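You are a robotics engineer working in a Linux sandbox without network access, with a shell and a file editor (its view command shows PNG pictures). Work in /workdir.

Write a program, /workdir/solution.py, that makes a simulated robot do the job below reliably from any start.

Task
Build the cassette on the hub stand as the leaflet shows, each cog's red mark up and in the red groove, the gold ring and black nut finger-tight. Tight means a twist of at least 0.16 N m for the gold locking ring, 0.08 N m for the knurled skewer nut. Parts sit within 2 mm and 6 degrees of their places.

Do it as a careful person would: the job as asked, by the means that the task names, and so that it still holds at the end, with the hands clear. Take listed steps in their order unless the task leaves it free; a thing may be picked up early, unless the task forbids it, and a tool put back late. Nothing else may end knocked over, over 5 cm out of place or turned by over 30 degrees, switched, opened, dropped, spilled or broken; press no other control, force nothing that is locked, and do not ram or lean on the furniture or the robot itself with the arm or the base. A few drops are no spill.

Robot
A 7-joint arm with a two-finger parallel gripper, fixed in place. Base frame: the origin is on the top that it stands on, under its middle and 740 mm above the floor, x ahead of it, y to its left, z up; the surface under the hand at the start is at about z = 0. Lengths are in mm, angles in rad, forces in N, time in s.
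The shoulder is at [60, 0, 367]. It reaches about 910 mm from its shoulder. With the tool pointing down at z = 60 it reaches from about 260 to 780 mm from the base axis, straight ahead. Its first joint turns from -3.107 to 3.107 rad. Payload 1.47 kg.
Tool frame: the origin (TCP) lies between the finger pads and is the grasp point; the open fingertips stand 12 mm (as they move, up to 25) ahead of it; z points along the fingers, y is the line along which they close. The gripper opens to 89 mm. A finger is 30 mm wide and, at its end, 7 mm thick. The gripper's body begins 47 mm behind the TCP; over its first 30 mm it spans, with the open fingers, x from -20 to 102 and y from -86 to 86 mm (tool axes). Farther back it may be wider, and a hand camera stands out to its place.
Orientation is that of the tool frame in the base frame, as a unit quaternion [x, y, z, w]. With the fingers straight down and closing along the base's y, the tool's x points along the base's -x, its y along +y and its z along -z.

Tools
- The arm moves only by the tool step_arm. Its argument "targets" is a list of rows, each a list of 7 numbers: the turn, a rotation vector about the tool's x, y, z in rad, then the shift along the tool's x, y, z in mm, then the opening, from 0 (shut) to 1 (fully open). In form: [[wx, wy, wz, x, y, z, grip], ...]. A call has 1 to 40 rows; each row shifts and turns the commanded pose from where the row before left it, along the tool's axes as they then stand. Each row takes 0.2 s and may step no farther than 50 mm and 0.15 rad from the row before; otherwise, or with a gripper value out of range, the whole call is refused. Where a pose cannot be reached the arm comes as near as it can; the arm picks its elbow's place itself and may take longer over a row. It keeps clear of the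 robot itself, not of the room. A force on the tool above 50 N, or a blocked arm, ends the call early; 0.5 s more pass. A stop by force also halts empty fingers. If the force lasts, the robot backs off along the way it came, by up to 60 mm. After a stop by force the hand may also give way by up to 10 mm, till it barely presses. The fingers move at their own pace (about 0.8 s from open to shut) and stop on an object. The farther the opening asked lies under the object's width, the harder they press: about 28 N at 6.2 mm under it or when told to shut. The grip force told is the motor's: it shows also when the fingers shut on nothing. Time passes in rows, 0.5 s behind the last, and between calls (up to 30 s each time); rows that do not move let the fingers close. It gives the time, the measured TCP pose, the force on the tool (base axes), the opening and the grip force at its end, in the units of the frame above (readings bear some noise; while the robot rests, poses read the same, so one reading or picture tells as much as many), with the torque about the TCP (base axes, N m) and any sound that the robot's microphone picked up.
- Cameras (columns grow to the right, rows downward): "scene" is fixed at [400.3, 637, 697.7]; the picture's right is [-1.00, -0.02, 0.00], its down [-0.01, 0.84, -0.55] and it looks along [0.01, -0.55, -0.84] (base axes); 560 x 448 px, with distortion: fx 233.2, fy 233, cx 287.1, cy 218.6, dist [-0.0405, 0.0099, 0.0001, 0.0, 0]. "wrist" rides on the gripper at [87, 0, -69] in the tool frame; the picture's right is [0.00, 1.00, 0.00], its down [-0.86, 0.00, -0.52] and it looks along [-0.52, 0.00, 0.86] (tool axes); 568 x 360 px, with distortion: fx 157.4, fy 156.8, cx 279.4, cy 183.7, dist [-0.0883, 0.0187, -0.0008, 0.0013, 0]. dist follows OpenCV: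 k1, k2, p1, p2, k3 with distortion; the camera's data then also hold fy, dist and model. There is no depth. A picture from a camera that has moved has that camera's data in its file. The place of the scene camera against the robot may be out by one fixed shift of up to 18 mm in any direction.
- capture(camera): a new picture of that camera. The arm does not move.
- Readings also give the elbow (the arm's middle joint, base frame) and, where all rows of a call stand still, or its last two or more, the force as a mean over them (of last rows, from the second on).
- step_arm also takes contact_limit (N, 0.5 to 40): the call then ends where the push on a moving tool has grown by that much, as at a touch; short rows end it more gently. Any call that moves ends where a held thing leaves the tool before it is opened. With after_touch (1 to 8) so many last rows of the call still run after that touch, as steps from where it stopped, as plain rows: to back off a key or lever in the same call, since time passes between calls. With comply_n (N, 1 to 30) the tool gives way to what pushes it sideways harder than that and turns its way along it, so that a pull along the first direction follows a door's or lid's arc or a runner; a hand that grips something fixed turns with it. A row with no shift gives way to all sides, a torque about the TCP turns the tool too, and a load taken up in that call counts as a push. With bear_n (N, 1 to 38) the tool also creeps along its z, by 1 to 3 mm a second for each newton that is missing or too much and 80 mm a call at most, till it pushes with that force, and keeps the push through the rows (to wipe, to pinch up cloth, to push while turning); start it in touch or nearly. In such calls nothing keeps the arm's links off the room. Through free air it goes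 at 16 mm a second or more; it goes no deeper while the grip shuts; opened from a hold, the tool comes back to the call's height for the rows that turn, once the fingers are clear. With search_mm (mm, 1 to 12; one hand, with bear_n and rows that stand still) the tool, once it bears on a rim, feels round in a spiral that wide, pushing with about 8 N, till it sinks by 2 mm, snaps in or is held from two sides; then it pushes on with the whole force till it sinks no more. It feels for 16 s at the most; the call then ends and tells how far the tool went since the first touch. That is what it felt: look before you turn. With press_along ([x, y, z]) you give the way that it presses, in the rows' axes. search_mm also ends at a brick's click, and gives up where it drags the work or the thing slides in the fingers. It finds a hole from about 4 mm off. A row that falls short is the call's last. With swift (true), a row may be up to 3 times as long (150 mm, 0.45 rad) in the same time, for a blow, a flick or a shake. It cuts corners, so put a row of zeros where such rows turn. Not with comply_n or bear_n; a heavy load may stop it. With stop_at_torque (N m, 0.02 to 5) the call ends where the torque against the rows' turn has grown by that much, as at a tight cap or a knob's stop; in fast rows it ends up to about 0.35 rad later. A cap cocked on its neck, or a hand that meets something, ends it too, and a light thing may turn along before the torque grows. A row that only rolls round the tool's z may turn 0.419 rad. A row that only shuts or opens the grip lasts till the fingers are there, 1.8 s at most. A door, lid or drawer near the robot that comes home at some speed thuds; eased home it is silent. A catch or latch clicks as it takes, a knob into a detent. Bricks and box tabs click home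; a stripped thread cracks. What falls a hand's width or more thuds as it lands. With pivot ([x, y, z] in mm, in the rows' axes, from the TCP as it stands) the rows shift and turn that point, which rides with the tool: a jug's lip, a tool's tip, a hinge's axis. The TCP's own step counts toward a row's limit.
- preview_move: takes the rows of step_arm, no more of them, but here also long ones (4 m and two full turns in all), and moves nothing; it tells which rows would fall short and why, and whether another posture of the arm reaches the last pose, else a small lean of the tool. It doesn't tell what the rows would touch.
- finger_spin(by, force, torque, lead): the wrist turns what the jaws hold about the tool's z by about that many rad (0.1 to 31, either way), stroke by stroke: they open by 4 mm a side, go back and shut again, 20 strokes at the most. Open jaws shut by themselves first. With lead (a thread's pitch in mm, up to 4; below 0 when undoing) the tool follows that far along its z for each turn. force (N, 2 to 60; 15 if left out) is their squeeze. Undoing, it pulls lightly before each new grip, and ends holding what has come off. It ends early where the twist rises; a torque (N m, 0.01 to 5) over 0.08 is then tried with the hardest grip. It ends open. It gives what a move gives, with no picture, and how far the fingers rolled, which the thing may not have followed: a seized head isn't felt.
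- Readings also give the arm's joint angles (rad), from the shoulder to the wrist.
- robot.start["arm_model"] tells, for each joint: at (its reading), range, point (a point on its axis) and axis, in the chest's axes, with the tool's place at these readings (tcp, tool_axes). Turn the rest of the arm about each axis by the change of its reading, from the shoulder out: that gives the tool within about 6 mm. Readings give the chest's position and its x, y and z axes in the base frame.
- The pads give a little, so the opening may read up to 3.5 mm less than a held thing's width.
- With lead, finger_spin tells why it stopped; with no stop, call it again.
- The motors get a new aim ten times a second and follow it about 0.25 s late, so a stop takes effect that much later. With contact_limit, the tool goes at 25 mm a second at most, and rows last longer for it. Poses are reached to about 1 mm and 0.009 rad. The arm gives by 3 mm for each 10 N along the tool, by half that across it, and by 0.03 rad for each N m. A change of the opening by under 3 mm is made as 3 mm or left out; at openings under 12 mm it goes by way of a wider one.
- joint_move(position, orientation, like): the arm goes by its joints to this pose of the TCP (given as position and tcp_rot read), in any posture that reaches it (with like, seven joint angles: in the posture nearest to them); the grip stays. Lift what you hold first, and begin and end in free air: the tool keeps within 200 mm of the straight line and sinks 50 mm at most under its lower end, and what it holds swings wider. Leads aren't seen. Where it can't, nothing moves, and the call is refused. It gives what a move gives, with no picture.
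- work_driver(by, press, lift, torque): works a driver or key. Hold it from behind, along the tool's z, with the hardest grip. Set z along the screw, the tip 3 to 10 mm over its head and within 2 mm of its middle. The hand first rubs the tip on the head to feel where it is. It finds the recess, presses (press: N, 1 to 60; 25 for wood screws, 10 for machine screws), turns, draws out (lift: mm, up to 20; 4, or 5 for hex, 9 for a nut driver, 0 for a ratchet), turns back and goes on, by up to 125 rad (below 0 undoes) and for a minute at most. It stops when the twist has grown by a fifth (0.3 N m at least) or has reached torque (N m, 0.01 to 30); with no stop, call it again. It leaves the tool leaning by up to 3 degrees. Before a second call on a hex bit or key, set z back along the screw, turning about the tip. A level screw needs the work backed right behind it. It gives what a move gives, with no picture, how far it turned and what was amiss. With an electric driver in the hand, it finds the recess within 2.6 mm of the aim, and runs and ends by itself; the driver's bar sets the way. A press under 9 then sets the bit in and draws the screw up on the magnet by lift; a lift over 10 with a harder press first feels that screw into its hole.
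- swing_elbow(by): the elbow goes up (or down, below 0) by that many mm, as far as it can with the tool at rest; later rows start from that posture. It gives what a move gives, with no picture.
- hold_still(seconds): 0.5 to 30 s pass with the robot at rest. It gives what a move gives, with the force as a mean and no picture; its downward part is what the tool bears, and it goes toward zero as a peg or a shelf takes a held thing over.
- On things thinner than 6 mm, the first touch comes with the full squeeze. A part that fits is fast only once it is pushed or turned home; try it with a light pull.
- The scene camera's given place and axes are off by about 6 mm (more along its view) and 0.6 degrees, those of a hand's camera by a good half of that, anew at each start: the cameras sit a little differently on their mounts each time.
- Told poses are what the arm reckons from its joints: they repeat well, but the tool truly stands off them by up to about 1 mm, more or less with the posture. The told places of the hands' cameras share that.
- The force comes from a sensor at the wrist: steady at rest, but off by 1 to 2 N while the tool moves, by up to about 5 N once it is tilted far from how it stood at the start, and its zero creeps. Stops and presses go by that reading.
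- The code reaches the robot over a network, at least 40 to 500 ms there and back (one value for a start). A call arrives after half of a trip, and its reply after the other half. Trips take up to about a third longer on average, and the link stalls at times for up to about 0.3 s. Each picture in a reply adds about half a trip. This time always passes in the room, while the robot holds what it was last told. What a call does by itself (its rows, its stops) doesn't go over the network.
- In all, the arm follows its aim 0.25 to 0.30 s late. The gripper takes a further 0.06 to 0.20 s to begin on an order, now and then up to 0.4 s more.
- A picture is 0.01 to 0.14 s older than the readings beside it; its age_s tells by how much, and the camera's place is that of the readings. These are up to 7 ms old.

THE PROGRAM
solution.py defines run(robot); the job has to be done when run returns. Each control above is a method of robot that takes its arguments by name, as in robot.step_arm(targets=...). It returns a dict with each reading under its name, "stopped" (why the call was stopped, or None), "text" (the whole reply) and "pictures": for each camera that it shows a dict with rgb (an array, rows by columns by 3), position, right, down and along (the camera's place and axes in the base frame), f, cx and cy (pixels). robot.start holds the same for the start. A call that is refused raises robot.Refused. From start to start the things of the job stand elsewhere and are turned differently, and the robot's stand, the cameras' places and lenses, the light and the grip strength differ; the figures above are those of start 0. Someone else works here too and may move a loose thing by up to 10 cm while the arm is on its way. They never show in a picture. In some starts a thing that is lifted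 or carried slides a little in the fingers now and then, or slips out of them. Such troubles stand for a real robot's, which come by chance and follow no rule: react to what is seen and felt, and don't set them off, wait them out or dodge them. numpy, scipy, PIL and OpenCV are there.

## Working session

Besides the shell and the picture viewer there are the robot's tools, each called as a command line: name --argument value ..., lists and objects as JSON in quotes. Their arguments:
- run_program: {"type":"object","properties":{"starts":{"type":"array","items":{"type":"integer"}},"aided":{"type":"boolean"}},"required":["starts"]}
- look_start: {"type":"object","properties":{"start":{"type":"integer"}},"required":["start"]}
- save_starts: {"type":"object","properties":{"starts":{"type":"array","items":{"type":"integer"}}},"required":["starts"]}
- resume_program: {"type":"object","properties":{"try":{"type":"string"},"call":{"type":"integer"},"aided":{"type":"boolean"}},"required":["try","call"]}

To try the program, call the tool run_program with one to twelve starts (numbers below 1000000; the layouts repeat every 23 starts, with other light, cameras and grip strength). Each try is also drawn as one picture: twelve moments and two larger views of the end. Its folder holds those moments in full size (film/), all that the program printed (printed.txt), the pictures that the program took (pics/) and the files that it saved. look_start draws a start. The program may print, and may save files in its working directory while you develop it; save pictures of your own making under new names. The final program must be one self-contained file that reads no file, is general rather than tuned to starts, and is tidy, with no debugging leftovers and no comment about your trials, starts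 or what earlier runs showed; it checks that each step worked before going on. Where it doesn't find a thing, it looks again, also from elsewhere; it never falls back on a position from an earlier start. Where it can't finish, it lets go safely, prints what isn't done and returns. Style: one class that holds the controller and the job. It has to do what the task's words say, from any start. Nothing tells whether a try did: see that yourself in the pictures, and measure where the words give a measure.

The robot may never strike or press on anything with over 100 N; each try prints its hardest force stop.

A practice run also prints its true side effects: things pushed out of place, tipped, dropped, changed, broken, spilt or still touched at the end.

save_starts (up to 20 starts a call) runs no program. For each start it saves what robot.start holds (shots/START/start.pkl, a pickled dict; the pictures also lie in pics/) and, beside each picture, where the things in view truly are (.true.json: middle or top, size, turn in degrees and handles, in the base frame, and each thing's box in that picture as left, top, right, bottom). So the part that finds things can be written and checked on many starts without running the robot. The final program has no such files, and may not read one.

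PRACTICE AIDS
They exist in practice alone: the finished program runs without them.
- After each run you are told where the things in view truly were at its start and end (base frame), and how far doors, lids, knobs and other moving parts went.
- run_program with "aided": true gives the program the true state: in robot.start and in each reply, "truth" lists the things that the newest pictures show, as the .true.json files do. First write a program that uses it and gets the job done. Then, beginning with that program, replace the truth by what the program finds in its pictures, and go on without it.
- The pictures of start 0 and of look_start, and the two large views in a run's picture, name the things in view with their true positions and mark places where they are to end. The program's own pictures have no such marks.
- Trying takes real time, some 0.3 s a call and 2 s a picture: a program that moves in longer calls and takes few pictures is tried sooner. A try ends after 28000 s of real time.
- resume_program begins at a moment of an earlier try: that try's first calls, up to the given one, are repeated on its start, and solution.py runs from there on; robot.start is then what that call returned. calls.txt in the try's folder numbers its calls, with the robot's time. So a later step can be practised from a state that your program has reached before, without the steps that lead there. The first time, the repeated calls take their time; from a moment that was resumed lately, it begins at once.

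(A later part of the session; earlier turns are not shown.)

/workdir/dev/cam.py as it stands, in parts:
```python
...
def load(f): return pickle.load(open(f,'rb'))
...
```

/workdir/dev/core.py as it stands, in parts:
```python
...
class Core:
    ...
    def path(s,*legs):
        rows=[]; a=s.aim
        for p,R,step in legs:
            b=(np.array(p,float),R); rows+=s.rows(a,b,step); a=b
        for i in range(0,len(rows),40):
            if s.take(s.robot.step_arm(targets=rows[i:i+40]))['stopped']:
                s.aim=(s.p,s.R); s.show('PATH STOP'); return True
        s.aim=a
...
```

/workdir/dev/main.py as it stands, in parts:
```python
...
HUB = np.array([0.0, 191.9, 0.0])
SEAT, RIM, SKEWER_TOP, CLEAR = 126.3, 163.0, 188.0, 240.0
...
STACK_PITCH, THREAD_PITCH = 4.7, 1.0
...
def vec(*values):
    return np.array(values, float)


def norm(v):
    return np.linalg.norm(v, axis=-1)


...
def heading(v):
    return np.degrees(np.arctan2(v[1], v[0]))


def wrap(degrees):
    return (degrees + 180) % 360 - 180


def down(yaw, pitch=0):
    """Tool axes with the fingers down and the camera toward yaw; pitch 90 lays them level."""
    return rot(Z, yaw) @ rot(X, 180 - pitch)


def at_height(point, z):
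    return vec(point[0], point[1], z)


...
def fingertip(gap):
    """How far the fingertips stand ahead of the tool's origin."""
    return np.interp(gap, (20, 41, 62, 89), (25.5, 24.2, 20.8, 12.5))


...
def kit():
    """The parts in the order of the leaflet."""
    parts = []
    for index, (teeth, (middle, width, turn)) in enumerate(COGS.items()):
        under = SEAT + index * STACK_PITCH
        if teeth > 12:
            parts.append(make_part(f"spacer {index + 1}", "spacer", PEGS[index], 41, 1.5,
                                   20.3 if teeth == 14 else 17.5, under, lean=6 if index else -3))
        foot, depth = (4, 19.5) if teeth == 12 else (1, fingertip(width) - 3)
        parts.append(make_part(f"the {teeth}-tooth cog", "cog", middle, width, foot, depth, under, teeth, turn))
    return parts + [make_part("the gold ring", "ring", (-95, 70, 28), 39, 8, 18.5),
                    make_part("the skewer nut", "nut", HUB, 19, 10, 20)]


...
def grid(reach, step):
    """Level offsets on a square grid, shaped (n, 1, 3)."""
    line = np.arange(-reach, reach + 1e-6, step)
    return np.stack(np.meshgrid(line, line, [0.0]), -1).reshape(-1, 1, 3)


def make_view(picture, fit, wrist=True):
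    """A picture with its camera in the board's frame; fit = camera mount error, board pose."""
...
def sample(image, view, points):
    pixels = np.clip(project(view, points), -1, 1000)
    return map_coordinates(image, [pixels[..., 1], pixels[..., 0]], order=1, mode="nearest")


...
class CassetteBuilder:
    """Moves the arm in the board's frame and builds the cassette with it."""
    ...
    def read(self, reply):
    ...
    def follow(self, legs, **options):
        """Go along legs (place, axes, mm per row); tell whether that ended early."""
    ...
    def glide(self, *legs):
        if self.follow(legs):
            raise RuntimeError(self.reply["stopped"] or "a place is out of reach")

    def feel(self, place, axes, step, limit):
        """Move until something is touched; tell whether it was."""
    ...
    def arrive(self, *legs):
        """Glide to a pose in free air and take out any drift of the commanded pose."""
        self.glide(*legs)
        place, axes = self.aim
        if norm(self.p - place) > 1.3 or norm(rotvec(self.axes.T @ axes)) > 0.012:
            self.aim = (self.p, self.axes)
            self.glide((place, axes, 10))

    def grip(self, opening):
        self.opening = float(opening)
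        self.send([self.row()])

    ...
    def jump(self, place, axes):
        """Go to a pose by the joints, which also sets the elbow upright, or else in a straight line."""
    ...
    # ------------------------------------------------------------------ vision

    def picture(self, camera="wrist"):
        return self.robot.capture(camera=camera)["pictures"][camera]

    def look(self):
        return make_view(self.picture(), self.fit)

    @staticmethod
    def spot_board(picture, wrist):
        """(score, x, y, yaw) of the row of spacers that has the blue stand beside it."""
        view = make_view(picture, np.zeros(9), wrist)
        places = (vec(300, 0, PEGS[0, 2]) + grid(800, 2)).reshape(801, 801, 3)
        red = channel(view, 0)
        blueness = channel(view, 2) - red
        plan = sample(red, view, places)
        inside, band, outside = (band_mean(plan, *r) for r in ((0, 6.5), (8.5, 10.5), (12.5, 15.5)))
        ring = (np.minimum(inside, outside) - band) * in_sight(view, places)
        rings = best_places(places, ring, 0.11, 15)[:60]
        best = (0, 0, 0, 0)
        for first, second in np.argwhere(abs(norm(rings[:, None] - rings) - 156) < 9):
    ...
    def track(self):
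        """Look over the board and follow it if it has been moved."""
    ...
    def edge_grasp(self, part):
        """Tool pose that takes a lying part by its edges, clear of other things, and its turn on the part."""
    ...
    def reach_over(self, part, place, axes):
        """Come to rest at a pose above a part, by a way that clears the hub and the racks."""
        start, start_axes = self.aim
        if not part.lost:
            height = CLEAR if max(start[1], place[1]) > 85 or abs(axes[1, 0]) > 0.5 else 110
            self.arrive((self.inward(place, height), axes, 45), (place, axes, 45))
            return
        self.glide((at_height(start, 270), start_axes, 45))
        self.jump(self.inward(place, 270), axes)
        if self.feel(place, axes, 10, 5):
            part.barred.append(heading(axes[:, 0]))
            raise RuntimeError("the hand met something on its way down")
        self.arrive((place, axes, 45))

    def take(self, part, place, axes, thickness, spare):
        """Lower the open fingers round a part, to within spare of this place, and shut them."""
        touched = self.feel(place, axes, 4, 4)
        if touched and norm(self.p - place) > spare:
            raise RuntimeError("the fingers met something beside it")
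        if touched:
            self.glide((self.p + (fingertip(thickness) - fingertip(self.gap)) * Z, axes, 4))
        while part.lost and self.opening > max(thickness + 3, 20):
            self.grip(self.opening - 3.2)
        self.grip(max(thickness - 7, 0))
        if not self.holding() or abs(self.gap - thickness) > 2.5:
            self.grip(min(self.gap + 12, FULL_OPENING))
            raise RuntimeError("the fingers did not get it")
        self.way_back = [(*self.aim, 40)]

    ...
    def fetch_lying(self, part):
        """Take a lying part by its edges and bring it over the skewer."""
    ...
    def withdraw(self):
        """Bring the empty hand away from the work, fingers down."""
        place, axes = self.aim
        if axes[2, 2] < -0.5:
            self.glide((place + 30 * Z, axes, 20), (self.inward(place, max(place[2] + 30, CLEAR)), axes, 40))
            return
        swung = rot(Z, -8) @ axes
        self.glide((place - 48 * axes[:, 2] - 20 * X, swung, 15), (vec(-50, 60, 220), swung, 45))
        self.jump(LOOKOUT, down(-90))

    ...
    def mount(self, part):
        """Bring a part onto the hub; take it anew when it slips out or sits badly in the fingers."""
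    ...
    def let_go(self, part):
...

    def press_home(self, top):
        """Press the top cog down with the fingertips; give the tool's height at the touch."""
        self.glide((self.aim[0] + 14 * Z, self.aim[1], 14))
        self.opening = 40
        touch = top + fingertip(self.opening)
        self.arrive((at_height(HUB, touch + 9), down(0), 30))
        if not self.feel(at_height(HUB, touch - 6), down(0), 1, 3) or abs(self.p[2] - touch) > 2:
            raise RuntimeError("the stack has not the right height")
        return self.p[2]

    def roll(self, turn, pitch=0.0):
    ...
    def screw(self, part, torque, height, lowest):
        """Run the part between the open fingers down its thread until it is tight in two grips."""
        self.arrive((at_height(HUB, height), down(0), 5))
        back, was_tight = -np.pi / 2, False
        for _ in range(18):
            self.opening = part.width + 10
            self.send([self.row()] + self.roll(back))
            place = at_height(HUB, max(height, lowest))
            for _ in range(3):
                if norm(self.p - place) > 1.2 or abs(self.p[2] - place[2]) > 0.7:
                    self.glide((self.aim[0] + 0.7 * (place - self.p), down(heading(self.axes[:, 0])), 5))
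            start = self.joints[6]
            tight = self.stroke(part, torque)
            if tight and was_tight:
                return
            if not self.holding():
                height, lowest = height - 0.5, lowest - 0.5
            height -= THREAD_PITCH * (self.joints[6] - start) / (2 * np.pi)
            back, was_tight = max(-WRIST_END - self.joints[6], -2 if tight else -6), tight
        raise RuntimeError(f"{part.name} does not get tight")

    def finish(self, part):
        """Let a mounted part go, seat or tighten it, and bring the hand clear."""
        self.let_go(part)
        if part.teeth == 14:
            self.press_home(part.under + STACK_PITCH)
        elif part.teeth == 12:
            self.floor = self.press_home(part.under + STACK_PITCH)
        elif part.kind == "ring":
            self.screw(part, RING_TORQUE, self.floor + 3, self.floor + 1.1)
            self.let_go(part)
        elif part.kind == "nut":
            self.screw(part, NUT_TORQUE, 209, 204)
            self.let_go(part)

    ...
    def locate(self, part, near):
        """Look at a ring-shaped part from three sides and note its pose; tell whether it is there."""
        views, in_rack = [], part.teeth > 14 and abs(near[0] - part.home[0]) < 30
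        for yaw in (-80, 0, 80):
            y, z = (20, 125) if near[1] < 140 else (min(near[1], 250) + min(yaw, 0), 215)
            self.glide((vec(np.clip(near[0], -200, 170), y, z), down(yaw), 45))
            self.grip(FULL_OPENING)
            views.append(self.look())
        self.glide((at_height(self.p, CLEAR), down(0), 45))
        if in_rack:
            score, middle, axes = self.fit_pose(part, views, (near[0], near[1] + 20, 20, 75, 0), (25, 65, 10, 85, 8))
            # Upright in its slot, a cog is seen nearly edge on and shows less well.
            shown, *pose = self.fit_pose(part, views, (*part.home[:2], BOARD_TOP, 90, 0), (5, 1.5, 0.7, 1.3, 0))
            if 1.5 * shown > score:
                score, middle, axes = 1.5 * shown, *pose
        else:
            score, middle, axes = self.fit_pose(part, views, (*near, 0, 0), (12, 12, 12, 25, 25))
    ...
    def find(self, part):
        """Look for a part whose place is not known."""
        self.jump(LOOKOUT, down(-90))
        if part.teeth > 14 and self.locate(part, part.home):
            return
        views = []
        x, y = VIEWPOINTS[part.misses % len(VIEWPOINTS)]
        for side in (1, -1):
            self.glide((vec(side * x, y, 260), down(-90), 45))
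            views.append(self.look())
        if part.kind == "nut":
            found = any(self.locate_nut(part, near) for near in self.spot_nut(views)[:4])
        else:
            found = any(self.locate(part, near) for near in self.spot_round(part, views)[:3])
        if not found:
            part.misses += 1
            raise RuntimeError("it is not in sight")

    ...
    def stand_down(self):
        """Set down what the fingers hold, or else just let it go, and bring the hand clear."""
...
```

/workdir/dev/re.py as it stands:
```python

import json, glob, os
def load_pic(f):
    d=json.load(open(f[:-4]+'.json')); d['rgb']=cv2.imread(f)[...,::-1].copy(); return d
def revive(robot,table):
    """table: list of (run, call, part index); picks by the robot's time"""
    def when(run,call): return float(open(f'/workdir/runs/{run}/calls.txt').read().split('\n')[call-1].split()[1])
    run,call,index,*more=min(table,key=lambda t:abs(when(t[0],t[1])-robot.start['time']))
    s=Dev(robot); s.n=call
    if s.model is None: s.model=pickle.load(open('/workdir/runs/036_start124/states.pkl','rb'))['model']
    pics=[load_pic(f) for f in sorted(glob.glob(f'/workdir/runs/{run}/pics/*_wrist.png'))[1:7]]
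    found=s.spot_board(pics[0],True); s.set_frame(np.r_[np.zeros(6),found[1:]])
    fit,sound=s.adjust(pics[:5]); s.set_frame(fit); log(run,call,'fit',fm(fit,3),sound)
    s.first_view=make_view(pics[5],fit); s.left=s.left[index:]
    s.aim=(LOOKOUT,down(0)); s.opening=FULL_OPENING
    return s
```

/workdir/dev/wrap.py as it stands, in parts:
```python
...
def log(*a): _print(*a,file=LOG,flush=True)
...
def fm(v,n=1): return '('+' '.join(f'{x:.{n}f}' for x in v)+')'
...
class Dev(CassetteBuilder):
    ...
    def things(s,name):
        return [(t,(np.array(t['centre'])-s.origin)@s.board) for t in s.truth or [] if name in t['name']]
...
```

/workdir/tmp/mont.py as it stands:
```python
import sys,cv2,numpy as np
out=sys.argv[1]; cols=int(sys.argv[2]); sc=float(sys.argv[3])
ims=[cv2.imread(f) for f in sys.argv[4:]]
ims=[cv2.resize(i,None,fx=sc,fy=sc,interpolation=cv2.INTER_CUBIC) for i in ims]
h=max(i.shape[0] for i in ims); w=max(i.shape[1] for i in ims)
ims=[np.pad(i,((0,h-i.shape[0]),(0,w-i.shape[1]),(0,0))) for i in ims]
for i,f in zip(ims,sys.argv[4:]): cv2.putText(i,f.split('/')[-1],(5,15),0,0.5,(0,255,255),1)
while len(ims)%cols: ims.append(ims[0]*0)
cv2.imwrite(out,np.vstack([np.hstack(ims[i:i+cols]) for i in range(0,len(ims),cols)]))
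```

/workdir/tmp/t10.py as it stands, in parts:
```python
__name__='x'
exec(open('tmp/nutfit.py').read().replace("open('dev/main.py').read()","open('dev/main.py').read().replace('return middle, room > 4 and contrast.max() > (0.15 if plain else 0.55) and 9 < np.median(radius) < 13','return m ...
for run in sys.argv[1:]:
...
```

```bash
cd /workdir && python - <<'EOF'
s=open('dev/main.py').read()
def rep(a,b):
    global s
    assert s.count(a)==1,(s.count(a),a)
    s=s.replace(a,b)
rep('''    @staticmethod
    def inward(place, z):
        """A place above this one that is within easy reach."""
        return vec(min(place[0], 170), place[1], z)
''','''    def inward(self, place, z):
        """A place at this height over another, drawn in to where it is within easy reach."""
        beyond = norm((self.origin + self.board @ place - 60 * X)[:2]) + z / 3 - 760
        return vec(min(place[0] - max(beyond, 0), 170), place[1], z)
''')
rep("self.glide((at_height(start, 270), start_axes, 45))","self.glide((self.inward(start, 270), start_axes, 45))")
rep('''            self.glide((place + 30 * Z, axes, 20), (self.inward(place, max(place[2] + 30, CLEAR)), axes, 40))
            return
''','''            clear = (self.inward(place, CLEAR), axes, 40)
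            if self.follow([(place + 30 * Z, axes, 20), clear]):
                self.glide(clear)
            return
''')
rep("self.glide((vec(np.clip(near[0], -200, 170), y, z), down(yaw), 45))","self.glide((self.inward(vec(max(near[0], -200), y, 0), z), down(yaw), 45))")
rep("self.glide((at_height(self.p, CLEAR), down(0), 45))","self.glide((self.inward(self.p, CLEAR), down(0), 45))")
rep("self.glide((vec(side * x, y, 260), down(-90), 45))","self.glide((self.inward(vec(side * x, y, 0), 260), down(-90), 45))")
rep('''    def press_home(self, top):
        """Press the top cog down with the fingertips; give the tool's height at the touch."""
        self.glide((self.aim[0] + 14 * Z, self.aim[1], 14))
        self.opening = 40
        touch = top + fingertip(self.opening)
        self.arrive((at_height(HUB, touch + 9), down(0), 30))
        if not self.feel(at_height(HUB, touch - 6), down(0), 1, 3) or abs(self.p[2] - touch) > 2:
            raise RuntimeError("the stack has not the right height")
        return self.p[2]
''','''    def press_home(self, part):
        """Press a cog down with the fingertips; give the tool's height at the touch."""
        if part.racked:
            self.withdraw()
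            self.jump(at_height(HUB, CLEAR), down(0))
        else:
            self.glide((self.aim[0] + 14 * Z, self.aim[1], 14))
        self.grip(40)
        top, tips = part.under + STACK_PITCH, fingertip(self.opening)
        self.arrive((at_height(HUB, max(top, RIM - 3) + 9 + tips), down(0), 20))
        for limit in (3, 6, 10):
            if self.feel(at_height(HUB, top - 6 + tips), down(0), 1, limit) and abs(self.p[2] - tips - top) < 2:
                return self.p[2]
        raise RuntimeError("the stack has not the right height")
''')
rep('''        self.let_go(part)
        if part.teeth == 14:
            self.press_home(part.under + STACK_PITCH)
        elif part.teeth == 12:
            self.floor = self.press_home(part.under + STACK_PITCH)
''','''        near_rim = self.part()[2] > RIM - 8
        self.let_go(part)
        if part.teeth and (near_rim or part.teeth < 18):
            self.floor = self.press_home(part)
''')
open('dev/main.py','w').write(s)
EOF
for t in 18 16; do echo; echo $t; for r in runs/03[56]_*; do sed -n "/== the $t/,/let_go/p" $r/log.txt | tail -2 | head -1 | sed -E 's/.*H\(\S+ \S+ (\S+)\).*/\1/' | tr '\n' ' '; done; done; echo; grep -h "press_home/feel" runs/03[56]_*/log.txt | sed -E 's/.*P\(\S+ \S+ (\S+)\)  .*/\1/' | tr '\n' ' '
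cat > dev/e8.py <<'EOF'

def tk(s,part,place,axes,*a):
    log('TAKE',fm(place),'x',fm(axes[:,0],2),'z',fm(axes[:,2],2))
    CassetteBuilder.take(s,part,place,axes,*a)
Dev.take=tk
def show(s,name):
    s.picture('wrist')
    for t,c in s.things(name): log('   TRUE',t['name'][:9],fm(c),'yaw',round(wrap(t['yaw']-s.fit[8])),'tilt',t['tilt'],t['foot_top_z'])
def run(robot):
    s=revive(robot,[('042_start160',279,13)])
    part=s.left[0]
    place,axes,spin=s.edge_grasp(part); s.opening=71
    s.reach_over(part,place+22*Z,axes)
    for dz in (-2.5,1,1.5,2,2.5,3,3.5):
        log('DZ',dz)
        try: s.take(part,place+dz*Z,axes,part.width,6)
        except RuntimeError as e:
            log('ERR',e); show(s,'fourteen'); break
        show(s,'fourteen'); s.grip(71); s.arrive((place+22*Z,axes,20))
    s.way_back=[]; part.lost=True
    for _ in range(3):
        try:
            s.withdraw(); s.track(); s.find(part); s.fetch_lying(part); show(s,'fourteen'); break
        except RuntimeError as e:
            log('ERR',e); show(s,'fourteen'); s.aim=(s.p,s.axes)
EOF
cat dev/main.py dev/wrap.py dev/re.py dev/e8.py > solution.py
```

```text
18
157.9 157.8 158.4 156.9 157.8 158.6 158.1 157.4 158.3 157.7 158.1 158.2 157.4 157.3 158.0 158.1 157.7 157.7 158.3 158.3 158.4 157.5 158.4 157.4 
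16
160.5 159.8 160.1 158.6 159.8 159.2 161.1 160.4 160.2 159.7 159.7 160.7 160.1 159.9 160.9 160.4 160.4 159.3 159.3 159.9 160.0 160.6 160.5 159.9 
182.9 187.6 182.9 187.4 182.9 187.8 182.8 187.6 183.2 187.6 182.7 187.6 183.0 187.4 182.7 187.5 183.0 187.7 183.0 187.4 182.7 187.4 183.4 188.1 182.8 187.2 182.7 187.5 182.7 187.4 182.9 187.6 183.3 187.7 182.4 187.1 182.6 187.2 182.8 187.6 183.2 187.8 182.8 187.5 183.1 187.9 183.1 187.5 
```

resume_program --try "runs/042_start160" --call 279 --aided true

```text
start 160: the program ran to its end; ended at 650 s after 41 calls; force stops 0; side effects: cog is still touched; picture: runs/048_start160/film.png
truly, at the start (base frame, mm): cog spacer middle [308.0, -166.0, 24.0], turned -4.0 degrees; thirty two tooth cog middle [764.0, 52.0, 78.0], turned 176.0 degrees; cog spacer middle [386.0, -172.0, 24.0], turned -4.0 degrees; twenty eight tooth cog middle [355.0, 83.0, 70.0], turned 176.0 degrees; cog spacer middle [463.0, -178.0, 24.0], turned -4.0 degrees; twenty four tooth cog middle [761.0, 5.0, 62.0], turned 176.0 degrees; cog spacer middle [541.0, -184.0, 24.0], turned -4.0 degrees; twenty one tooth cog middle [352.0, 36.0, 56.0], turned 176.0 degrees; cog spacer middle [619.0, -189.0, 24.0], turned -4.0 degrees; eighteen tooth cog middle [348.0, -11.0, 50.0], turned 176.0 degrees; cog spacer middle [697.0, -195.0, 24.0], turned -4.0 degrees; sixteen tooth cog middle [757.0, -42.0, 46.0], turned 176.0 degrees; cog spacer middle [774.0, -201.0, 24.0], turned -4.0 degrees; fourteen tooth cog middle [747.0, -119.0, 21.0], turned -29.0 degrees; twelve tooth cog middle [348.0, -89.0, 22.0], turned 36.0 degrees; gold locking ring middle [452.0, -107.0, 25.0], turned -4.0 degrees
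truly, at the end (base frame, mm): thirty two tooth cog middle [556.0, 8.0, 130.0], turned -5.0 degrees; twenty eight tooth cog middle [555.0, 8.0, 135.0], turned -4.0 degrees; twenty four tooth cog middle [555.0, 8.0, 139.0], turned -4.0 degrees; twenty one tooth cog middle [555.0, 8.0, 144.0], turned -5.0 degrees; eighteen tooth cog middle [556.0, 8.0, 149.0], turned -5.0 degrees; sixteen tooth cog middle [556.0, 8.0, 153.0], turned -4.0 degrees; cog spacer middle [556.0, 8.0, 156.0], turned -4.0 degrees; fourteen tooth cog middle [556.0, 7.0, 218.0], turned -4.0 degrees; twelve tooth cog middle [348.0, -89.0, 22.0], turned 36.0 degrees; gold locking ring middle [452.0, -107.0, 25.0], turned -4.0 degrees; knurled skewer nut middle [657.0, -46.0, 22.0], turned 23.0 degrees; hub stand middle [556.0, 8.0, 101.0], turned -4.0 degrees; cassette board middle [550.0, -62.0, 14.0], turned -4.0 degrees; cassette leaflet middle [671.0, 269.0, 133.0], turned -21.0 degrees; rusty bearing middle [361.0, 158.0, 24.0], turned 176.0 degrees; scrap tray middle [257.0, 180.0, 13.0], turned -4.0 degrees
```

```bash
cd /workdir && grep -v "track\|MOVE\|locate\|find" runs/048_start160/log.txt | cut -c1-200
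```

```text
042_start160 279 fit (0.300 2.901 -3.070 0.002 0.006 -0.003 540.982 -182.435 -4.126) True
280 579s reach_over P(200.0 80.4 60.7) e(0.0 0.4 -0.4) F(-0.3 -0.1 0.2)  g 70.8 
DZ -2.5
TAKE (200.0 80.0 36.6) x (0.98 -0.21 0.00) z (-0.00 -0.00 -1.00)
281 581s take/feel P(200.6 79.7 37.1) e(0.6 -0.3 0.5) F(0.0 -0.3 0.6)  g 70.8 
282 583s take/grip P(200.4 79.7 36.9) e(0.4 -0.3 0.3) F(-0.0 -0.3 0.7)  g 60.3 
   TRUE fourteen  (200.9 78.1 21.0) yaw -25 tilt 0 [20.0, 22.0]
284 584s run/grip P(200.4 79.7 36.8) e(0.4 -0.3 0.2) F(0.1 -0.3 0.6)  g 71.3 
285 586s run P(199.4 80.2 61.1) e(-0.6 0.2 -0.0) F(0.0 -0.3 0.3)  g 71.3 
DZ 1
TAKE (200.0 80.0 40.1) x (0.98 -0.21 0.00) z (-0.00 -0.00 -1.00)
286 587s take/feel P(200.1 79.8 40.5) e(0.1 -0.2 0.4) F(0.1 0.0 0.6)  g 71.3 
287 589s take/grip P(200.9 77.9 42.3) e(0.9 -2.1 2.2) F(0.2 -1.6 2.0)  g 53.6 
288 590s take/grip P(200.5 80.2 39.9) e(0.5 0.2 -0.2) F(0.1 -1.1 1.3)  g 65.7 
ERR the fingers did not get it
   TRUE fourteen  (199.8 80.0 21.0) yaw -21 tilt 0 [20.0, 22.0]
290 592s withdraw P(169.7 80.2 240.7) e(-0.3 0.2 0.7) F(0.0 -0.3 0.7)  g 65.7 
FIT 3.47 (199.8 81.6 20.8) (0.00 -0.02 1.00)
FOUND (200.0 80.0 21.0) n (0.00 0.00 1.00) mark (-0.35 -0.94 -0.00) ['fourteen (199.8 80.0 21.0) yaw -21 tilt 0']
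310 626s reach_over P(165.2 19.8 270.0) e(0.2 -0.2 0.0) F(0.0 -0.2 0.7)  g 70.4 
311 628s reach_over/jump P(169.9 79.4 269.9)  F(0.1 -0.2 0.6)  g 70.4 
312 638s reach_over/feel P(201.1 80.6 61.1) e(1.1 0.6 -0.0) F(0.1 -0.3 0.5)  g 70.4 
313 639s reach_over P(201.1 80.5 61.1) e(1.1 0.5 -0.0) F(0.0 -0.3 0.5)  g 70.4 
TAKE (200.0 80.0 39.1) x (0.99 -0.14 -0.00) z (-0.00 -0.00 -1.00)
314 641s take/feel P(200.7 80.3 38.3) e(0.7 0.3 -0.8) F(0.0 -0.2 0.8)  g 70.4 
315 642s take/grip P(200.7 80.3 38.4) e(0.7 0.3 -0.7) F(0.0 -0.4 0.8)  g 67.6 
316 644s take/grip P(200.7 80.3 38.4) e(0.7 0.3 -0.7) F(0.0 -0.4 0.8)  g 64.4 
317 645s take/grip P(200.7 80.3 38.4) e(0.7 0.3 -0.7) F(0.0 -0.3 0.8)  g 61.6 
318 646s take/grip P(201.0 80.7 38.6) e(1.0 0.7 -0.5) F(-0.1 -0.4 1.0)  g 60.3 
319 650s carry H(0.5 0.2 218.5) e(0.5 0.1 -0.5) F(-0.3 -0.2 0.0)  g 60.3 
   TRUE fourteen  (1.3 191.0 218.0) yaw 0 tilt 0 [217.0, 219.0]
```

```bash
cd /workdir && python - <<'EOF'
s=open('dev/main.py').read()
def rep(a,b):
    global s
    assert s.count(a)==1,(s.count(a),a)
    s=s.replace(a,b)
rep("foot, depth = (4, 19.5) if teeth == 12 else (1, fingertip(width) - 3)","foot, depth = (4, 18.6) if teeth == 12 else (1, fingertip(width) - 4.5)")
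rep('''        near_rim = self.part()[2] > RIM - 8
        self.let_go(part)
        if part.teeth and (near_rim or part.teeth < 18):
''','''        self.let_go(part)
        if part.kind == "cog" and part.teeth <= 18:
''')
rep('''    def grip(self, opening):
''','''    def settle(self, place, axes):
        """Take out what the play of the joints has left of the way to a pose."""
        for _ in range(3):
            if norm(self.p - place) > 1.2 or abs(self.p[2] - place[2]) > 0.7:
                self.glide((self.aim[0] + 0.7 * (place - self.p), axes, 5))

    def grip(self, opening):
''')
rep('''            place = at_height(HUB, max(height, lowest))
            for _ in range(3):
                if norm(self.p - place) > 1.2 or abs(self.p[2] - place[2]) > 0.7:
                    self.glide((self.aim[0] + 0.7 * (place - self.p), down(heading(self.axes[:, 0])), 5))
''','''            self.settle(at_height(HUB, max(height, lowest)), down(heading(self.axes[:, 0])))
''')
rep('''* Z, axes, 4))
        while part.lost''','''* Z, axes, 4))
        elif part.kind == "cog" and not part.racked:
            self.settle(place, axes)
        while part.lost''')
open('dev/main.py','w').write(s)
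EOF
cat > dev/e8.py <<'EOF'

def tk(s,part,place,axes,*a):
    log('TAKE',fm(place),'x',fm(axes[:,0],2),'z',fm(axes[:,2],2))
    CassetteBuilder.take(s,part,place,axes,*a)
Dev.take=tk
def run(robot):
    s=revive(robot,[('042_start160',289,13),('042_start146',238,11),('042_start146',293,12)])
    if robot.start['time']>590: s.left[0].lost=True
    try:
        for _ in range(1 if robot.start['time']>620 else 9):
            if s.left[0].kind=='ring': break
            s.mount(s.left[0]); s.finish(s.left[0]); s.left.pop(0)
    except RuntimeError as e: log('ERR',e)
    s.stand_down()
EOF
cat dev/main.py dev/wrap.py dev/re.py dev/e8.py > solution.py
```

```text
(no output)
```

resume_program --try "runs/042_start160" --call 289 --aided true

```text
start 160: the program ran to its end; ended at 790 s after 105 calls; force stops 0; side effects: none; picture: runs/049_start160/film.png
truly, at the start (base frame, mm): cog spacer middle [308.0, -166.0, 24.0], turned -4.0 degrees; thirty two tooth cog middle [764.0, 52.0, 78.0], turned 176.0 degrees; cog spacer middle [386.0, -172.0, 24.0], turned -4.0 degrees; twenty eight tooth cog middle [355.0, 83.0, 70.0], turned 176.0 degrees; cog spacer middle [463.0, -178.0, 24.0], turned -4.0 degrees; twenty four tooth cog middle [761.0, 5.0, 62.0], turned 176.0 degrees; cog spacer middle [541.0, -184.0, 24.0], turned -4.0 degrees; twenty one tooth cog middle [352.0, 36.0, 56.0], turned 176.0 degrees; cog spacer middle [619.0, -189.0, 24.0], turned -4.0 degrees; eighteen tooth cog middle [348.0, -11.0, 50.0], turned 176.0 degrees; cog spacer middle [697.0, -195.0, 24.0], turned -4.0 degrees; sixteen tooth cog middle [757.0, -42.0, 46.0], turned 176.0 degrees; cog spacer middle [774.0, -201.0, 24.0], turned -4.0 degrees; fourteen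 tooth cog middle [747.0, -119.0, 21.0], turned -29.0 degrees; twelve tooth cog middle [348.0, -89.0, 22.0], turned 36.0 degrees; gold locking ring middle [452.0, -107.0, 25.0], turned -4.0 degrees
truly, at the end (base frame, mm): thirty two tooth cog middle [556.0, 8.0, 130.0], turned -5.0 degrees; twenty eight tooth cog middle [555.0, 8.0, 134.0], turned -4.0 degrees; twenty four tooth cog middle [556.0, 8.0, 139.0], turned -4.0 degrees; twenty one tooth cog middle [556.0, 8.0, 144.0], turned -5.0 degrees; eighteen tooth cog middle [556.0, 8.0, 149.0], turned -5.0 degrees; sixteen tooth cog middle [556.0, 8.0, 153.0], turned -4.0 degrees; fourteen tooth cog middle [556.0, 8.0, 158.0], turned -4.0 degrees; twelve tooth cog middle [556.0, 8.0, 161.0], turned -4.0 degrees; gold locking ring middle [452.0, -107.0, 25.0], turned -4.0 degrees; knurled skewer nut middle [657.0, -46.0, 22.0], turned 23.0 degrees; hub stand middle [556.0, 8.0, 101.0], turned -4.0 degrees; cassette board middle [550.0, -62.0, 14.0], turned -4.0 degrees; cassette leaflet middle [671.0, 269.0, 133.0], turned -21.0 degrees; rusty bearing middle [361.0, 158.0, 24.0], turned 176.0 degrees; scrap tray middle [257.0, 180.0, 13.0], turned -4.0 degrees
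```

resume_program --try "runs/042_start146" --call 238

```text
start 146: the program ran to its end; ended at 705 s after 95 calls; force stops 0; side effects: none; picture: runs/050_start146/film.png
truly, at the start (base frame, mm): cog spacer middle [324.0, -241.0, 24.0], turned -4.0 degrees; thirty two tooth cog middle [779.0, -20.0, 78.0], turned 176.0 degrees; cog spacer middle [402.0, -247.0, 24.0], turned -4.0 degrees; twenty eight tooth cog middle [370.0, 8.0, 70.0], turned 176.0 degrees; cog spacer middle [479.0, -252.0, 24.0], turned -4.0 degrees; twenty four tooth cog middle [776.0, -67.0, 62.0], turned 176.0 degrees; cog spacer middle [557.0, -257.0, 24.0], turned -4.0 degrees; twenty one tooth cog middle [367.0, -39.0, 56.0], turned 176.0 degrees; cog spacer middle [635.0, -263.0, 24.0], turned -4.0 degrees; eighteen tooth cog middle [364.0, -86.0, 50.0], turned 176.0 degrees; cog spacer middle [713.0, -268.0, 24.0], turned -4.0 degrees; sixteen tooth cog middle [773.0, -114.0, 46.0], turned 176.0 degrees; cog spacer middle [791.0, -273.0, 24.0], turned -4.0 degrees; fourteen tooth cog middle [762.0, -191.0, 21.0], turned -29.0 degrees; twelve tooth cog middle [363.0, -164.0, 22.0], turned 36.0 degrees; gold locking ring middle [467.0, -181.0, 25.0], turned -4.0 degrees
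truly, at the end (base frame, mm): thirty two tooth cog middle [571.0, -66.0, 130.0], turned -4.0 degrees; twenty eight tooth cog middle [571.0, -66.0, 134.0], turned -4.0 degrees; twenty four tooth cog middle [571.0, -66.0, 139.0], turned -4.0 degrees; twenty one tooth cog middle [571.0, -66.0, 144.0], turned -4.0 degrees; eighteen tooth cog middle [571.0, -66.0, 149.0], turned -4.0 degrees; sixteen tooth cog middle [571.0, -66.0, 153.0], turned -4.0 degrees; fourteen tooth cog middle [571.0, -66.0, 158.0], turned -4.0 degrees; twelve tooth cog middle [571.0, -66.0, 161.0], turned -4.0 degrees; gold locking ring middle [467.0, -181.0, 25.0], turned -4.0 degrees; knurled skewer nut middle [688.0, -128.0, 22.0], turned 3.0 degrees; hub stand middle [571.0, -66.0, 101.0], turned -4.0 degrees; cassette board middle [566.0, -136.0, 14.0], turned -4.0 degrees; cassette leaflet middle [698.0, 194.0, 133.0], turned -6.0 degrees; rusty bearing middle [375.0, 83.0, 24.0], turned 176.0 degrees; scrap tray middle [271.0, 105.0, 13.0], turned -4.0 degrees
```

resume_program --try "runs/042_start146" --call 293

```text
start 146: the program ran to its end; ended at 718 s after 43 calls; force stops 0; side effects: none; picture: runs/051_start146/film.png
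truly, at the start (base frame, mm): cog spacer middle [324.0, -241.0, 24.0], turned -4.0 degrees; thirty two tooth cog middle [779.0, -20.0, 78.0], turned 176.0 degrees; cog spacer middle [402.0, -247.0, 24.0], turned -4.0 degrees; twenty eight tooth cog middle [370.0, 8.0, 70.0], turned 176.0 degrees; cog spacer middle [479.0, -252.0, 24.0], turned -4.0 degrees; twenty four tooth cog middle [776.0, -67.0, 62.0], turned 176.0 degrees; cog spacer middle [557.0, -257.0, 24.0], turned -4.0 degrees; twenty one tooth cog middle [367.0, -39.0, 56.0], turned 176.0 degrees; cog spacer middle [635.0, -263.0, 24.0], turned -4.0 degrees; eighteen tooth cog middle [364.0, -86.0, 50.0], turned 176.0 degrees; cog spacer middle [713.0, -268.0, 24.0], turned -4.0 degrees; sixteen tooth cog middle [773.0, -114.0, 46.0], turned 176.0 degrees; cog spacer middle [791.0, -273.0, 24.0], turned -4.0 degrees; fourteen tooth cog middle [762.0, -191.0, 21.0], turned -29.0 degrees; twelve tooth cog middle [363.0, -164.0, 22.0], turned 36.0 degrees; gold locking ring middle [467.0, -181.0, 25.0], turned -4.0 degrees
truly, at the end (base frame, mm): thirty two tooth cog middle [571.0, -66.0, 130.0], turned -4.0 degrees; twenty eight tooth cog middle [571.0, -66.0, 135.0], turned -4.0 degrees; twenty four tooth cog middle [571.0, -66.0, 139.0], turned -4.0 degrees; twenty one tooth cog middle [571.0, -66.0, 144.0], turned -4.0 degrees; eighteen tooth cog middle [571.0, -66.0, 149.0], turned -4.0 degrees; sixteen tooth cog middle [571.0, -66.0, 153.0], turned -3.0 degrees; cog spacer middle [570.0, -66.0, 156.0], turned -3.0 degrees; fourteen tooth cog middle [762.0, -191.0, 21.0], turned -29.0 degrees; twelve tooth cog middle [363.0, -164.0, 22.0], turned 36.0 degrees; gold locking ring middle [467.0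, -181.0, 25.0], turned -4.0 degrees; knurled skewer nut middle [688.0, -128.0, 22.0], turned 3.0 degrees; hub stand middle [571.0, -66.0, 101.0], turned -4.0 degrees; cassette board middle [566.0, -136.0, 14.0], turned -4.0 degrees; cassette leaflet middle [698.0, 194.0, 133.0], turned -6.0 degrees; rusty bearing middle [375.0, 83.0, 24.0], turned 176.0 degrees; scrap tray middle [271.0, 105.0, 13.0], turned -4.0 degrees
```

```bash
cd /workdir; for r in 049_start160 050_start146 051_start146; do echo $r; grep -E "==|PRINT|ERR|FOUND|TAKE|take/|DEPTH|press_home/feel|sink" runs/$r/log.txt | cut -c1-150; done
```

```text
049_start160
== the 14-tooth cog
FOUND (198.8 87.9 19.7) n (-0.07 0.21 0.97) mark (-0.41 -0.90 0.16) ['fourteen (199.3 86.0 21.0) yaw -23 tilt 15']
TAKE (197.6 91.4 37.0) x (0.45 -0.87 0.22) z (0.07 -0.21 -0.97)
315 646s take/feel P(197.9 91.3 37.8) e(0.3 -0.1 0.8) F(-0.5 -0.1 2.1)  g 71.3 
317 648s take/grip P(198.6 91.5 37.9) e(1.1 0.1 1.5) F(0.4 0.0 3.0)  g 68.7 
318 650s take/grip P(198.1 91.8 39.0) e(0.7 0.4 2.6) F(0.4 0.4 3.8)  g 65.2 
319 650s take/grip P(198.6 92.2 39.4) e(1.2 0.8 3.0) F(0.4 0.4 4.6)  g 61.6 
320 652s take/grip P(200.1 92.9 41.1) e(2.6 1.5 4.7) F(0.8 0.8 6.0)  g 53.2 
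321 653s take/grip P(199.7 93.0 41.1) e(2.3 1.6 4.7) F(-0.4 -0.2 1.0)  g 64.8 
PRINT Trouble with the 14-tooth cog: the fingers did not get it
FOUND (202.5 116.8 18.0) n (-0.03 0.17 0.99) mark (-0.31 -0.94 0.15) ['fourteen (202.2 115.3 19.0) yaw -17 tilt 11']
TAKE (202.0 119.5 35.5) x (0.14 -0.98 0.17) z (0.03 -0.17 -0.99)
347 703s take/feel P(203.0 118.2 34.8) e(1.0 -1.4 -0.7) F(-0.5 -0.2 0.4)  g 70.8 
349 706s take/grip P(201.5 119.9 35.7) e(0.2 -0.5 -0.3) F(-0.4 -0.1 0.4)  g 68.0 
350 707s take/grip P(201.5 119.9 35.6) e(0.2 -0.5 -0.4) F(-0.4 -0.1 0.4)  g 64.8 
351 708s take/grip P(201.5 119.8 35.6) e(0.2 -0.6 -0.4) F(-0.5 -0.1 0.5)  g 62.0 
352 710s take/grip P(201.5 119.8 35.7) e(0.2 -0.6 -0.3) F(-0.4 -0.2 0.7)  g 60.3 
DEPTH -0.6
363 734s sink/feel H(0.3 0.0 159.0)  F(-0.1 -0.0 0.8)  g 60.3 STOP
368 743s press_home/feel P(-0.5 191.7 181.9)  F(-0.3 -0.3 1.5)  g 40.5 STOP
== the 12-tooth cog
TAKE (-200.0 80.0 42.6) x (0.98 0.17 0.00) z (0.00 -0.00 -1.00)
375 756s take/feel P(-199.5 79.6 41.9) e(0.5 -0.4 -0.7) F(-0.3 -0.0 0.8)  g 62.4 
377 759s take/grip P(-200.7 79.7 43.3) e(-0.4 -0.6 0.2) F(-0.1 -0.2 0.8)  g 52.4 
DEPTH -0.5
388 780s sink/feel H(-0.4 -0.1 162.6)  F(-0.3 -0.1 1.6)  g 52.4 STOP
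393 789s press_home/feel P(0.1 192.0 186.7)  F(-0.3 -0.0 1.9)  g 40.5 STOP
050_start146
== the 16-tooth cog
TAKE (192.3 158.0 93.3) x (0.97 -0.00 0.26) z (0.26 -0.00 -0.97)
245 525s take/feel P(192.0 158.4 93.3) e(-0.3 0.4 -0.0) F(-0.3 -0.0 -0.4)  g 20.0 
246 527s take/grip P(192.1 158.3 93.5) e(-0.2 0.3 0.2) F(-0.2 0.0 -0.5)  g 1.5 
255 550s sink/feel H(0.4 -0.1 160.2)  F(3.8 -0.8 3.4)  g 1.5 STOP
262 563s press_home/feel P(-0.2 192.3 187.4)  F(-0.6 -0.1 0.1)  g 40.0 STOP
263 566s press_home/feel P(0.5 191.5 178.6)  F(-1.1 -0.2 1.3)  g 40.0 STOP
== spacer 7
TAKE (227.7 0.0 42.8) x (0.95 0.00 0.31) z (0.31 -0.00 -0.95)
270 582s take/feel P(227.8 0.1 42.3) e(0.1 0.1 -0.5) F(-0.1 0.4 -0.3)  g 52.4 
271 584s take/grip P(227.8 0.2 42.5) e(0.1 0.2 -0.3) F(-0.2 0.3 -0.1)  g 41.2 
DEPTH -0.4
== the 14-tooth cog
TAKE (199.1 80.2 37.6) x (0.98 -0.21 0.05) z (0.05 -0.01 -1.00)
292 627s take/feel P(198.2 81.2 35.8) e(-0.9 1.1 -1.8) F(-0.7 -0.0 -0.5)  g 70.8 
294 630s take/grip P(199.0 80.0 36.8) e(-0.8 0.5 -2.1) F(-0.8 -0.0 -0.5)  g 60.3 
DEPTH -0.2
304 651s sink/feel H(-0.1 -0.4 160.6)  F(0.1 -0.4 1.0)  g 60.3 STOP
309 659s press_home/feel P(-0.6 191.3 183.1)  F(-0.7 -0.2 0.3)  g 40.0 STOP
== the 12-tooth cog
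TAKE (-200.0 80.0 42.6) x (0.98 0.17 0.00) z (0.00 -0.00 -1.00)
316 672s take/feel P(-199.6 80.2 42.8) e(0.4 0.2 0.2) F(-0.5 -0.1 -0.5)  g 62.9 
317 674s take/grip P(-199.7 80.2 42.7) e(0.3 0.2 0.1) F(-0.7 -0.0 -0.2)  g 52.4 
DEPTH -0.0
327 695s sink/feel H(-0.0 -0.2 163.1)  F(-0.6 0.4 0.5)  g 52.4 STOP
332 704s press_home/feel P(-0.0 192.2 187.9)  F(-1.0 0.0 0.7)  g 40.5 STOP
051_start146
== spacer 7
FOUND (234.0 0.0 23.5) n (0.00 -0.00 1.00) mark (0.00 -1.00 -0.00) []
TAKE (227.7 -0.0 42.8) x (0.95 0.00 0.31) z (0.31 0.00 -0.95)
318 683s take/feel P(228.6 0.1 42.3) e(0.9 0.1 -0.5) F(-0.1 0.4 -0.2)  g 51.9 
319 684s take/grip P(228.5 0.0 42.3) e(0.8 0.0 -0.5) F(-0.2 0.4 -0.3)  g 48.9 
320 685s take/grip P(228.5 0.1 42.3) e(0.8 0.1 -0.5) F(-0.2 0.5 -0.2)  g 46.1 
321 687s take/grip P(228.5 0.0 42.2) e(0.8 0.0 -0.6) F(-0.2 0.4 -0.2)  g 42.0 
322 689s take/grip P(228.7 0.4 42.3) e(1.0 0.4 -0.5) F(-0.1 1.3 -0.1)  g 41.2 
DEPTH -0.2
```

```bash
cd /workdir && cat > tmp/t21.py <<'EOF'
import pickle,glob,sys,numpy as np,cv2
sys.path.insert(0,'dev'); from main import *
def ortho(d,c,z):
    v=make_view(d['raw'],d['fit']); g=(vec(*c,z)+grid(60,0.4)).reshape(301,301,3)[::-1]
    im=np.stack([sample(v.rgb[...,k].astype(np.float32),v,g) for k in (2,1,0)],-1).astype(np.uint8).copy()
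    for k in range(0,301,25): im[k,:6]=0; im[:6,k]=0
    return im
D=[pickle.load(open(f,'rb')) for f in sorted(glob.glob('runs/049_start160/p*.pkl'))]
L=[d for d in D if d['by']=='locate']
row1=[ortho(d,(200,80),20) for d in L[-3:]]+[ortho(L[1],(200,80),20)]
D=[pickle.load(open(f,'rb')) for f in sorted(glob.glob('runs/036_start134/p*.pkl'))]
F=[d for d in D if d['by']=='find'][-2:]
row2=[ortho(F[0],(200,80),20),ortho(F[1],(-200,80),20),ortho(F[1],(-95,70),20),ortho(F[1],(-156,0),20)]
cv2.imwrite('tmp/m.png',np.vstack([np.hstack(row1),np.hstack(row2)]))
EOF
python tmp/t21.py
```

```text
(no output)
```

View /workdir/tmp/m.png

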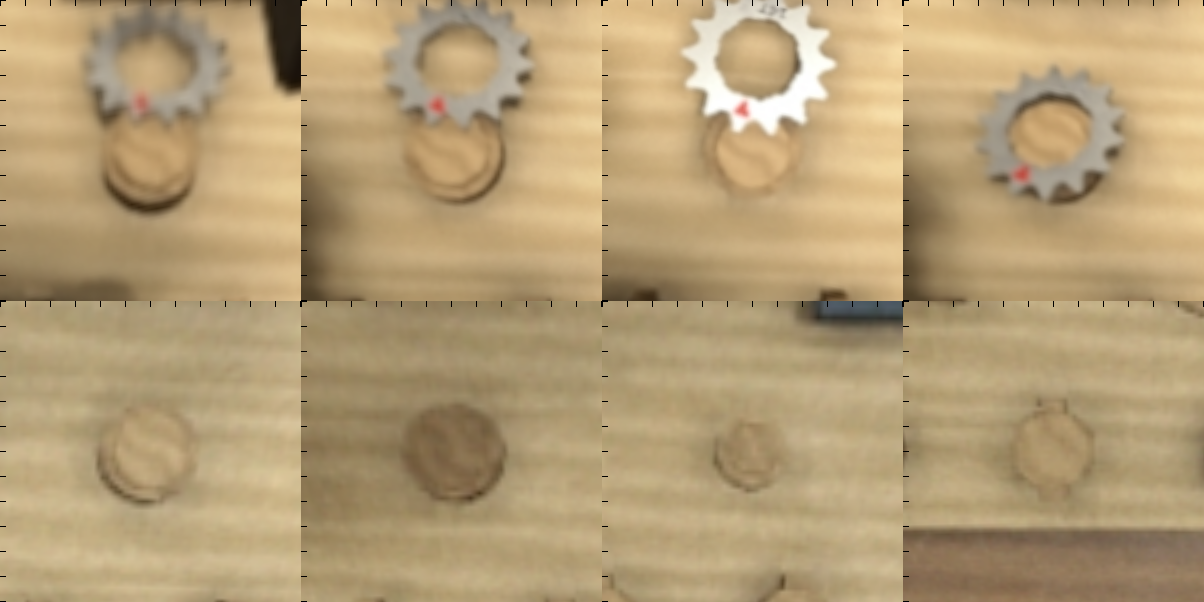

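```bash
cd /workdir && cp dev/main.py dev/main_v8.py && sed -n '/^31[1-7] /p' runs/049_start160/log.txt | cut -c1-140; cat > dev/e9.py <<'EOF'

def show(s,name,tag):
    r=s.picture('wrist'); cv2.imwrite(f'v_{tag}.png',r['rgb'][90:300,140:420,::-1])
    for t,c in s.things(name): log('   TRUE',t['name'][:9],fm(c),'yaw',round(wrap(t['yaw']-s.fit[8])),'tilt',t['tilt'],t['foot_top_z'])
def run(robot):
    s=revive(robot,[('042_start160',289,13)])
    part=s.left[0]; part.lost=True; s.find(part)
    place,axes,spin=s.edge_grasp(part); s.opening=71
    log('TAKE',fm(place),'x',fm(axes[:,0],2),'z',fm(axes[:,2],2))
    s.reach_over(part,place+22*Z,axes); show(s,'fourteen','a')
    s.glide((place+8*Z,axes,4)); show(s,'fourteen','b')
    s.glide((place+4*Z,axes,4)); show(s,'fourteen','c')
    s.glide((place,axes,4)); show(s,'fourteen','d')
    s.grip(64); show(s,'fourteen','e')
    s.grip(53); show(s,'fourteen','f')
EOF
cat dev/main.py dev/wrap.py dev/re.py dev/e9.py > solution.py
```

```text
311 633s reach_over/jump P(169.7 92.1 270.3)  F(-0.6 -0.1 0.2)  g 70.8 
312 642s reach_over/feel P(198.5 90.5 60.0) e(0.9 -0.9 1.0) F(-0.7 -0.2 0.6)  g 70.8 
313 643s reach_over P(198.3 90.5 60.0) e(0.7 -0.8 1.0) F(-0.7 -0.1 0.6)  g 70.8 
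314 644s reach_over P(197.3 91.8 59.2) e(-0.3 0.4 0.2) F(-0.7 -0.2 0.5)  g 70.8 
315 646s take/feel P(197.9 91.3 37.8) e(0.3 -0.1 0.8) F(-0.5 -0.1 2.1)  g 71.3 
316 647s settle P(197.7 91.3 37.6) e(0.2 -0.1 1.2) F(0.2 -0.2 2.3)  g 71.3 
317 648s take/grip P(198.6 91.5 37.9) e(1.1 0.1 1.5) F(0.4 0.0 3.0)  g 68.7 
```

resume_program --try "runs/042_start160" --call 289 --aided true

```text
start 160: the program ran to its end; ended at 645 s after 31 calls; force stops 0; side effects: cog is still touched; picture: runs/052_start160/film.png
truly, at the start (base frame, mm): cog spacer middle [308.0, -166.0, 24.0], turned -4.0 degrees; thirty two tooth cog middle [764.0, 52.0, 78.0], turned 176.0 degrees; cog spacer middle [386.0, -172.0, 24.0], turned -4.0 degrees; twenty eight tooth cog middle [355.0, 83.0, 70.0], turned 176.0 degrees; cog spacer middle [463.0, -178.0, 24.0], turned -4.0 degrees; twenty four tooth cog middle [761.0, 5.0, 62.0], turned 176.0 degrees; cog spacer middle [541.0, -184.0, 24.0], turned -4.0 degrees; twenty one tooth cog middle [352.0, 36.0, 56.0], turned 176.0 degrees; cog spacer middle [619.0, -189.0, 24.0], turned -4.0 degrees; eighteen tooth cog middle [348.0, -11.0, 50.0], turned 176.0 degrees; cog spacer middle [697.0, -195.0, 24.0], turned -4.0 degrees; sixteen tooth cog middle [757.0, -42.0, 46.0], turned 176.0 degrees; cog spacer middle [774.0, -201.0, 24.0], turned -4.0 degrees; fourteen tooth cog middle [747.0, -119.0, 21.0], turned -29.0 degrees; twelve tooth cog middle [348.0, -89.0, 22.0], turned 36.0 degrees; gold locking ring middle [452.0, -107.0, 25.0], turned -4.0 degrees
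truly, at the end (base frame, mm): thirty two tooth cog middle [556.0, 8.0, 130.0], turned -5.0 degrees; twenty eight tooth cog middle [555.0, 8.0, 135.0], turned -4.0 degrees; twenty four tooth cog middle [555.0, 8.0, 139.0], turned -4.0 degrees; twenty one tooth cog middle [555.0, 8.0, 144.0], turned -5.0 degrees; eighteen tooth cog middle [556.0, 8.0, 149.0], turned -5.0 degrees; sixteen tooth cog middle [556.0, 8.0, 153.0], turned -4.0 degrees; cog spacer middle [556.0, 8.0, 156.0], turned -4.0 degrees; fourteen tooth cog middle [750.0, -83.0, 21.0], turned -25.0 degrees; twelve tooth cog middle [348.0, -89.0, 22.0], turned 36.0 degrees; gold locking ring middle [452.0, -107.0, 25.0], turned -4.0 degrees; knurled skewer nut middle [657.0, -46.0, 22.0], turned 23.0 degrees; cassette board middle [550.0, -62.0, 14.0], turned -4.0 degrees; hub stand middle [556.0, 8.0, 101.0], turned -4.0 degrees; yellow cycling jersey middle [1058.0, -31.0, 35.0], its own corners (two of the hem, then the upper outer ends) [[1119.0, -11.0, 1.0], [1066.0, -54.0, 1.0], [953.0, -12.0, 1.0], [1036.0, 10.0, 1.0]], the middle of its top edge [1044.0, -8.0, 77.0], 17% lying open; cassette leaflet middle [671.0, 269.0, 133.0], turned -21.0 degrees
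```

```bash
cd /workdir; sed -n '/FOUND/,$p' runs/052_start160/log.txt | cut -c1-150; python tmp/mont.py tmp/m.png 3 1.7 runs/052_start160/v_?.png
```

```text
FOUND (198.8 88.2 20.1) n (-0.05 0.23 0.97) mark (-0.41 -0.89 0.19) ['fourteen (199.3 86.0 21.0) yaw -23 tilt 15']
TAKE (198.0 92.0 38.1) x (0.45 -0.86 0.23) z (0.05 -0.23 -0.97)
305 624s reach_over P(165.2 19.9 270.5) e(0.3 0.2 0.5) F(-0.1 -0.3 0.7)  g 70.8 
306 627s reach_over/jump P(170.4 92.2 269.7)  F(-0.5 -0.0 0.1)  g 70.8 
307 636s reach_over/feel P(197.9 92.5 61.4) e(-0.1 0.5 1.3) F(-0.6 -0.1 0.7)  g 70.8 
308 637s reach_over P(197.9 92.6 61.5) e(-0.1 0.6 1.4) F(-0.4 -0.2 0.6)  g 70.8 
309 638s reach_over P(198.6 92.4 59.6) e(0.6 0.4 -0.5) F(-0.7 -0.1 0.6)  g 70.8 
   TRUE fourteen  (206.1 117.6 19.0) yaw -21 tilt 11 [11.0, 26.0]
311 639s run P(198.6 92.2 45.7) e(0.6 0.2 -0.4) F(-0.7 -0.1 0.4)  g 70.8 
   TRUE fourteen  (206.1 117.6 19.0) yaw -21 tilt 11 [11.0, 26.0]
313 640s run P(198.3 91.3 41.8) e(0.3 -0.7 -0.3) F(-0.8 -0.4 0.4)  g 70.8 
   TRUE fourteen  (206.1 117.6 19.0) yaw -21 tilt 11 [11.0, 26.0]
315 642s run P(198.8 91.5 38.7) e(0.8 -0.5 0.6) F(-0.6 -0.0 2.2)  g 71.3 
   TRUE fourteen  (207.1 117.6 20.0) yaw -23 tilt 14 [9.0, 31.0]
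317 643s run/grip P(200.0 92.3 39.9) e(2.0 0.3 1.8) F(0.3 0.3 3.5)  g 64.8 
   TRUE fourteen  (205.1 117.5 21.0) yaw -23 tilt 15 [9.0, 32.0]
319 644s run/grip P(201.3 92.8 42.2) e(3.3 0.7 4.1) F(0.7 0.8 5.0)  g 53.2 
   TRUE fourteen  (201.3 114.2 21.0) yaw -21 tilt 16 [9.0, 34.0]
```

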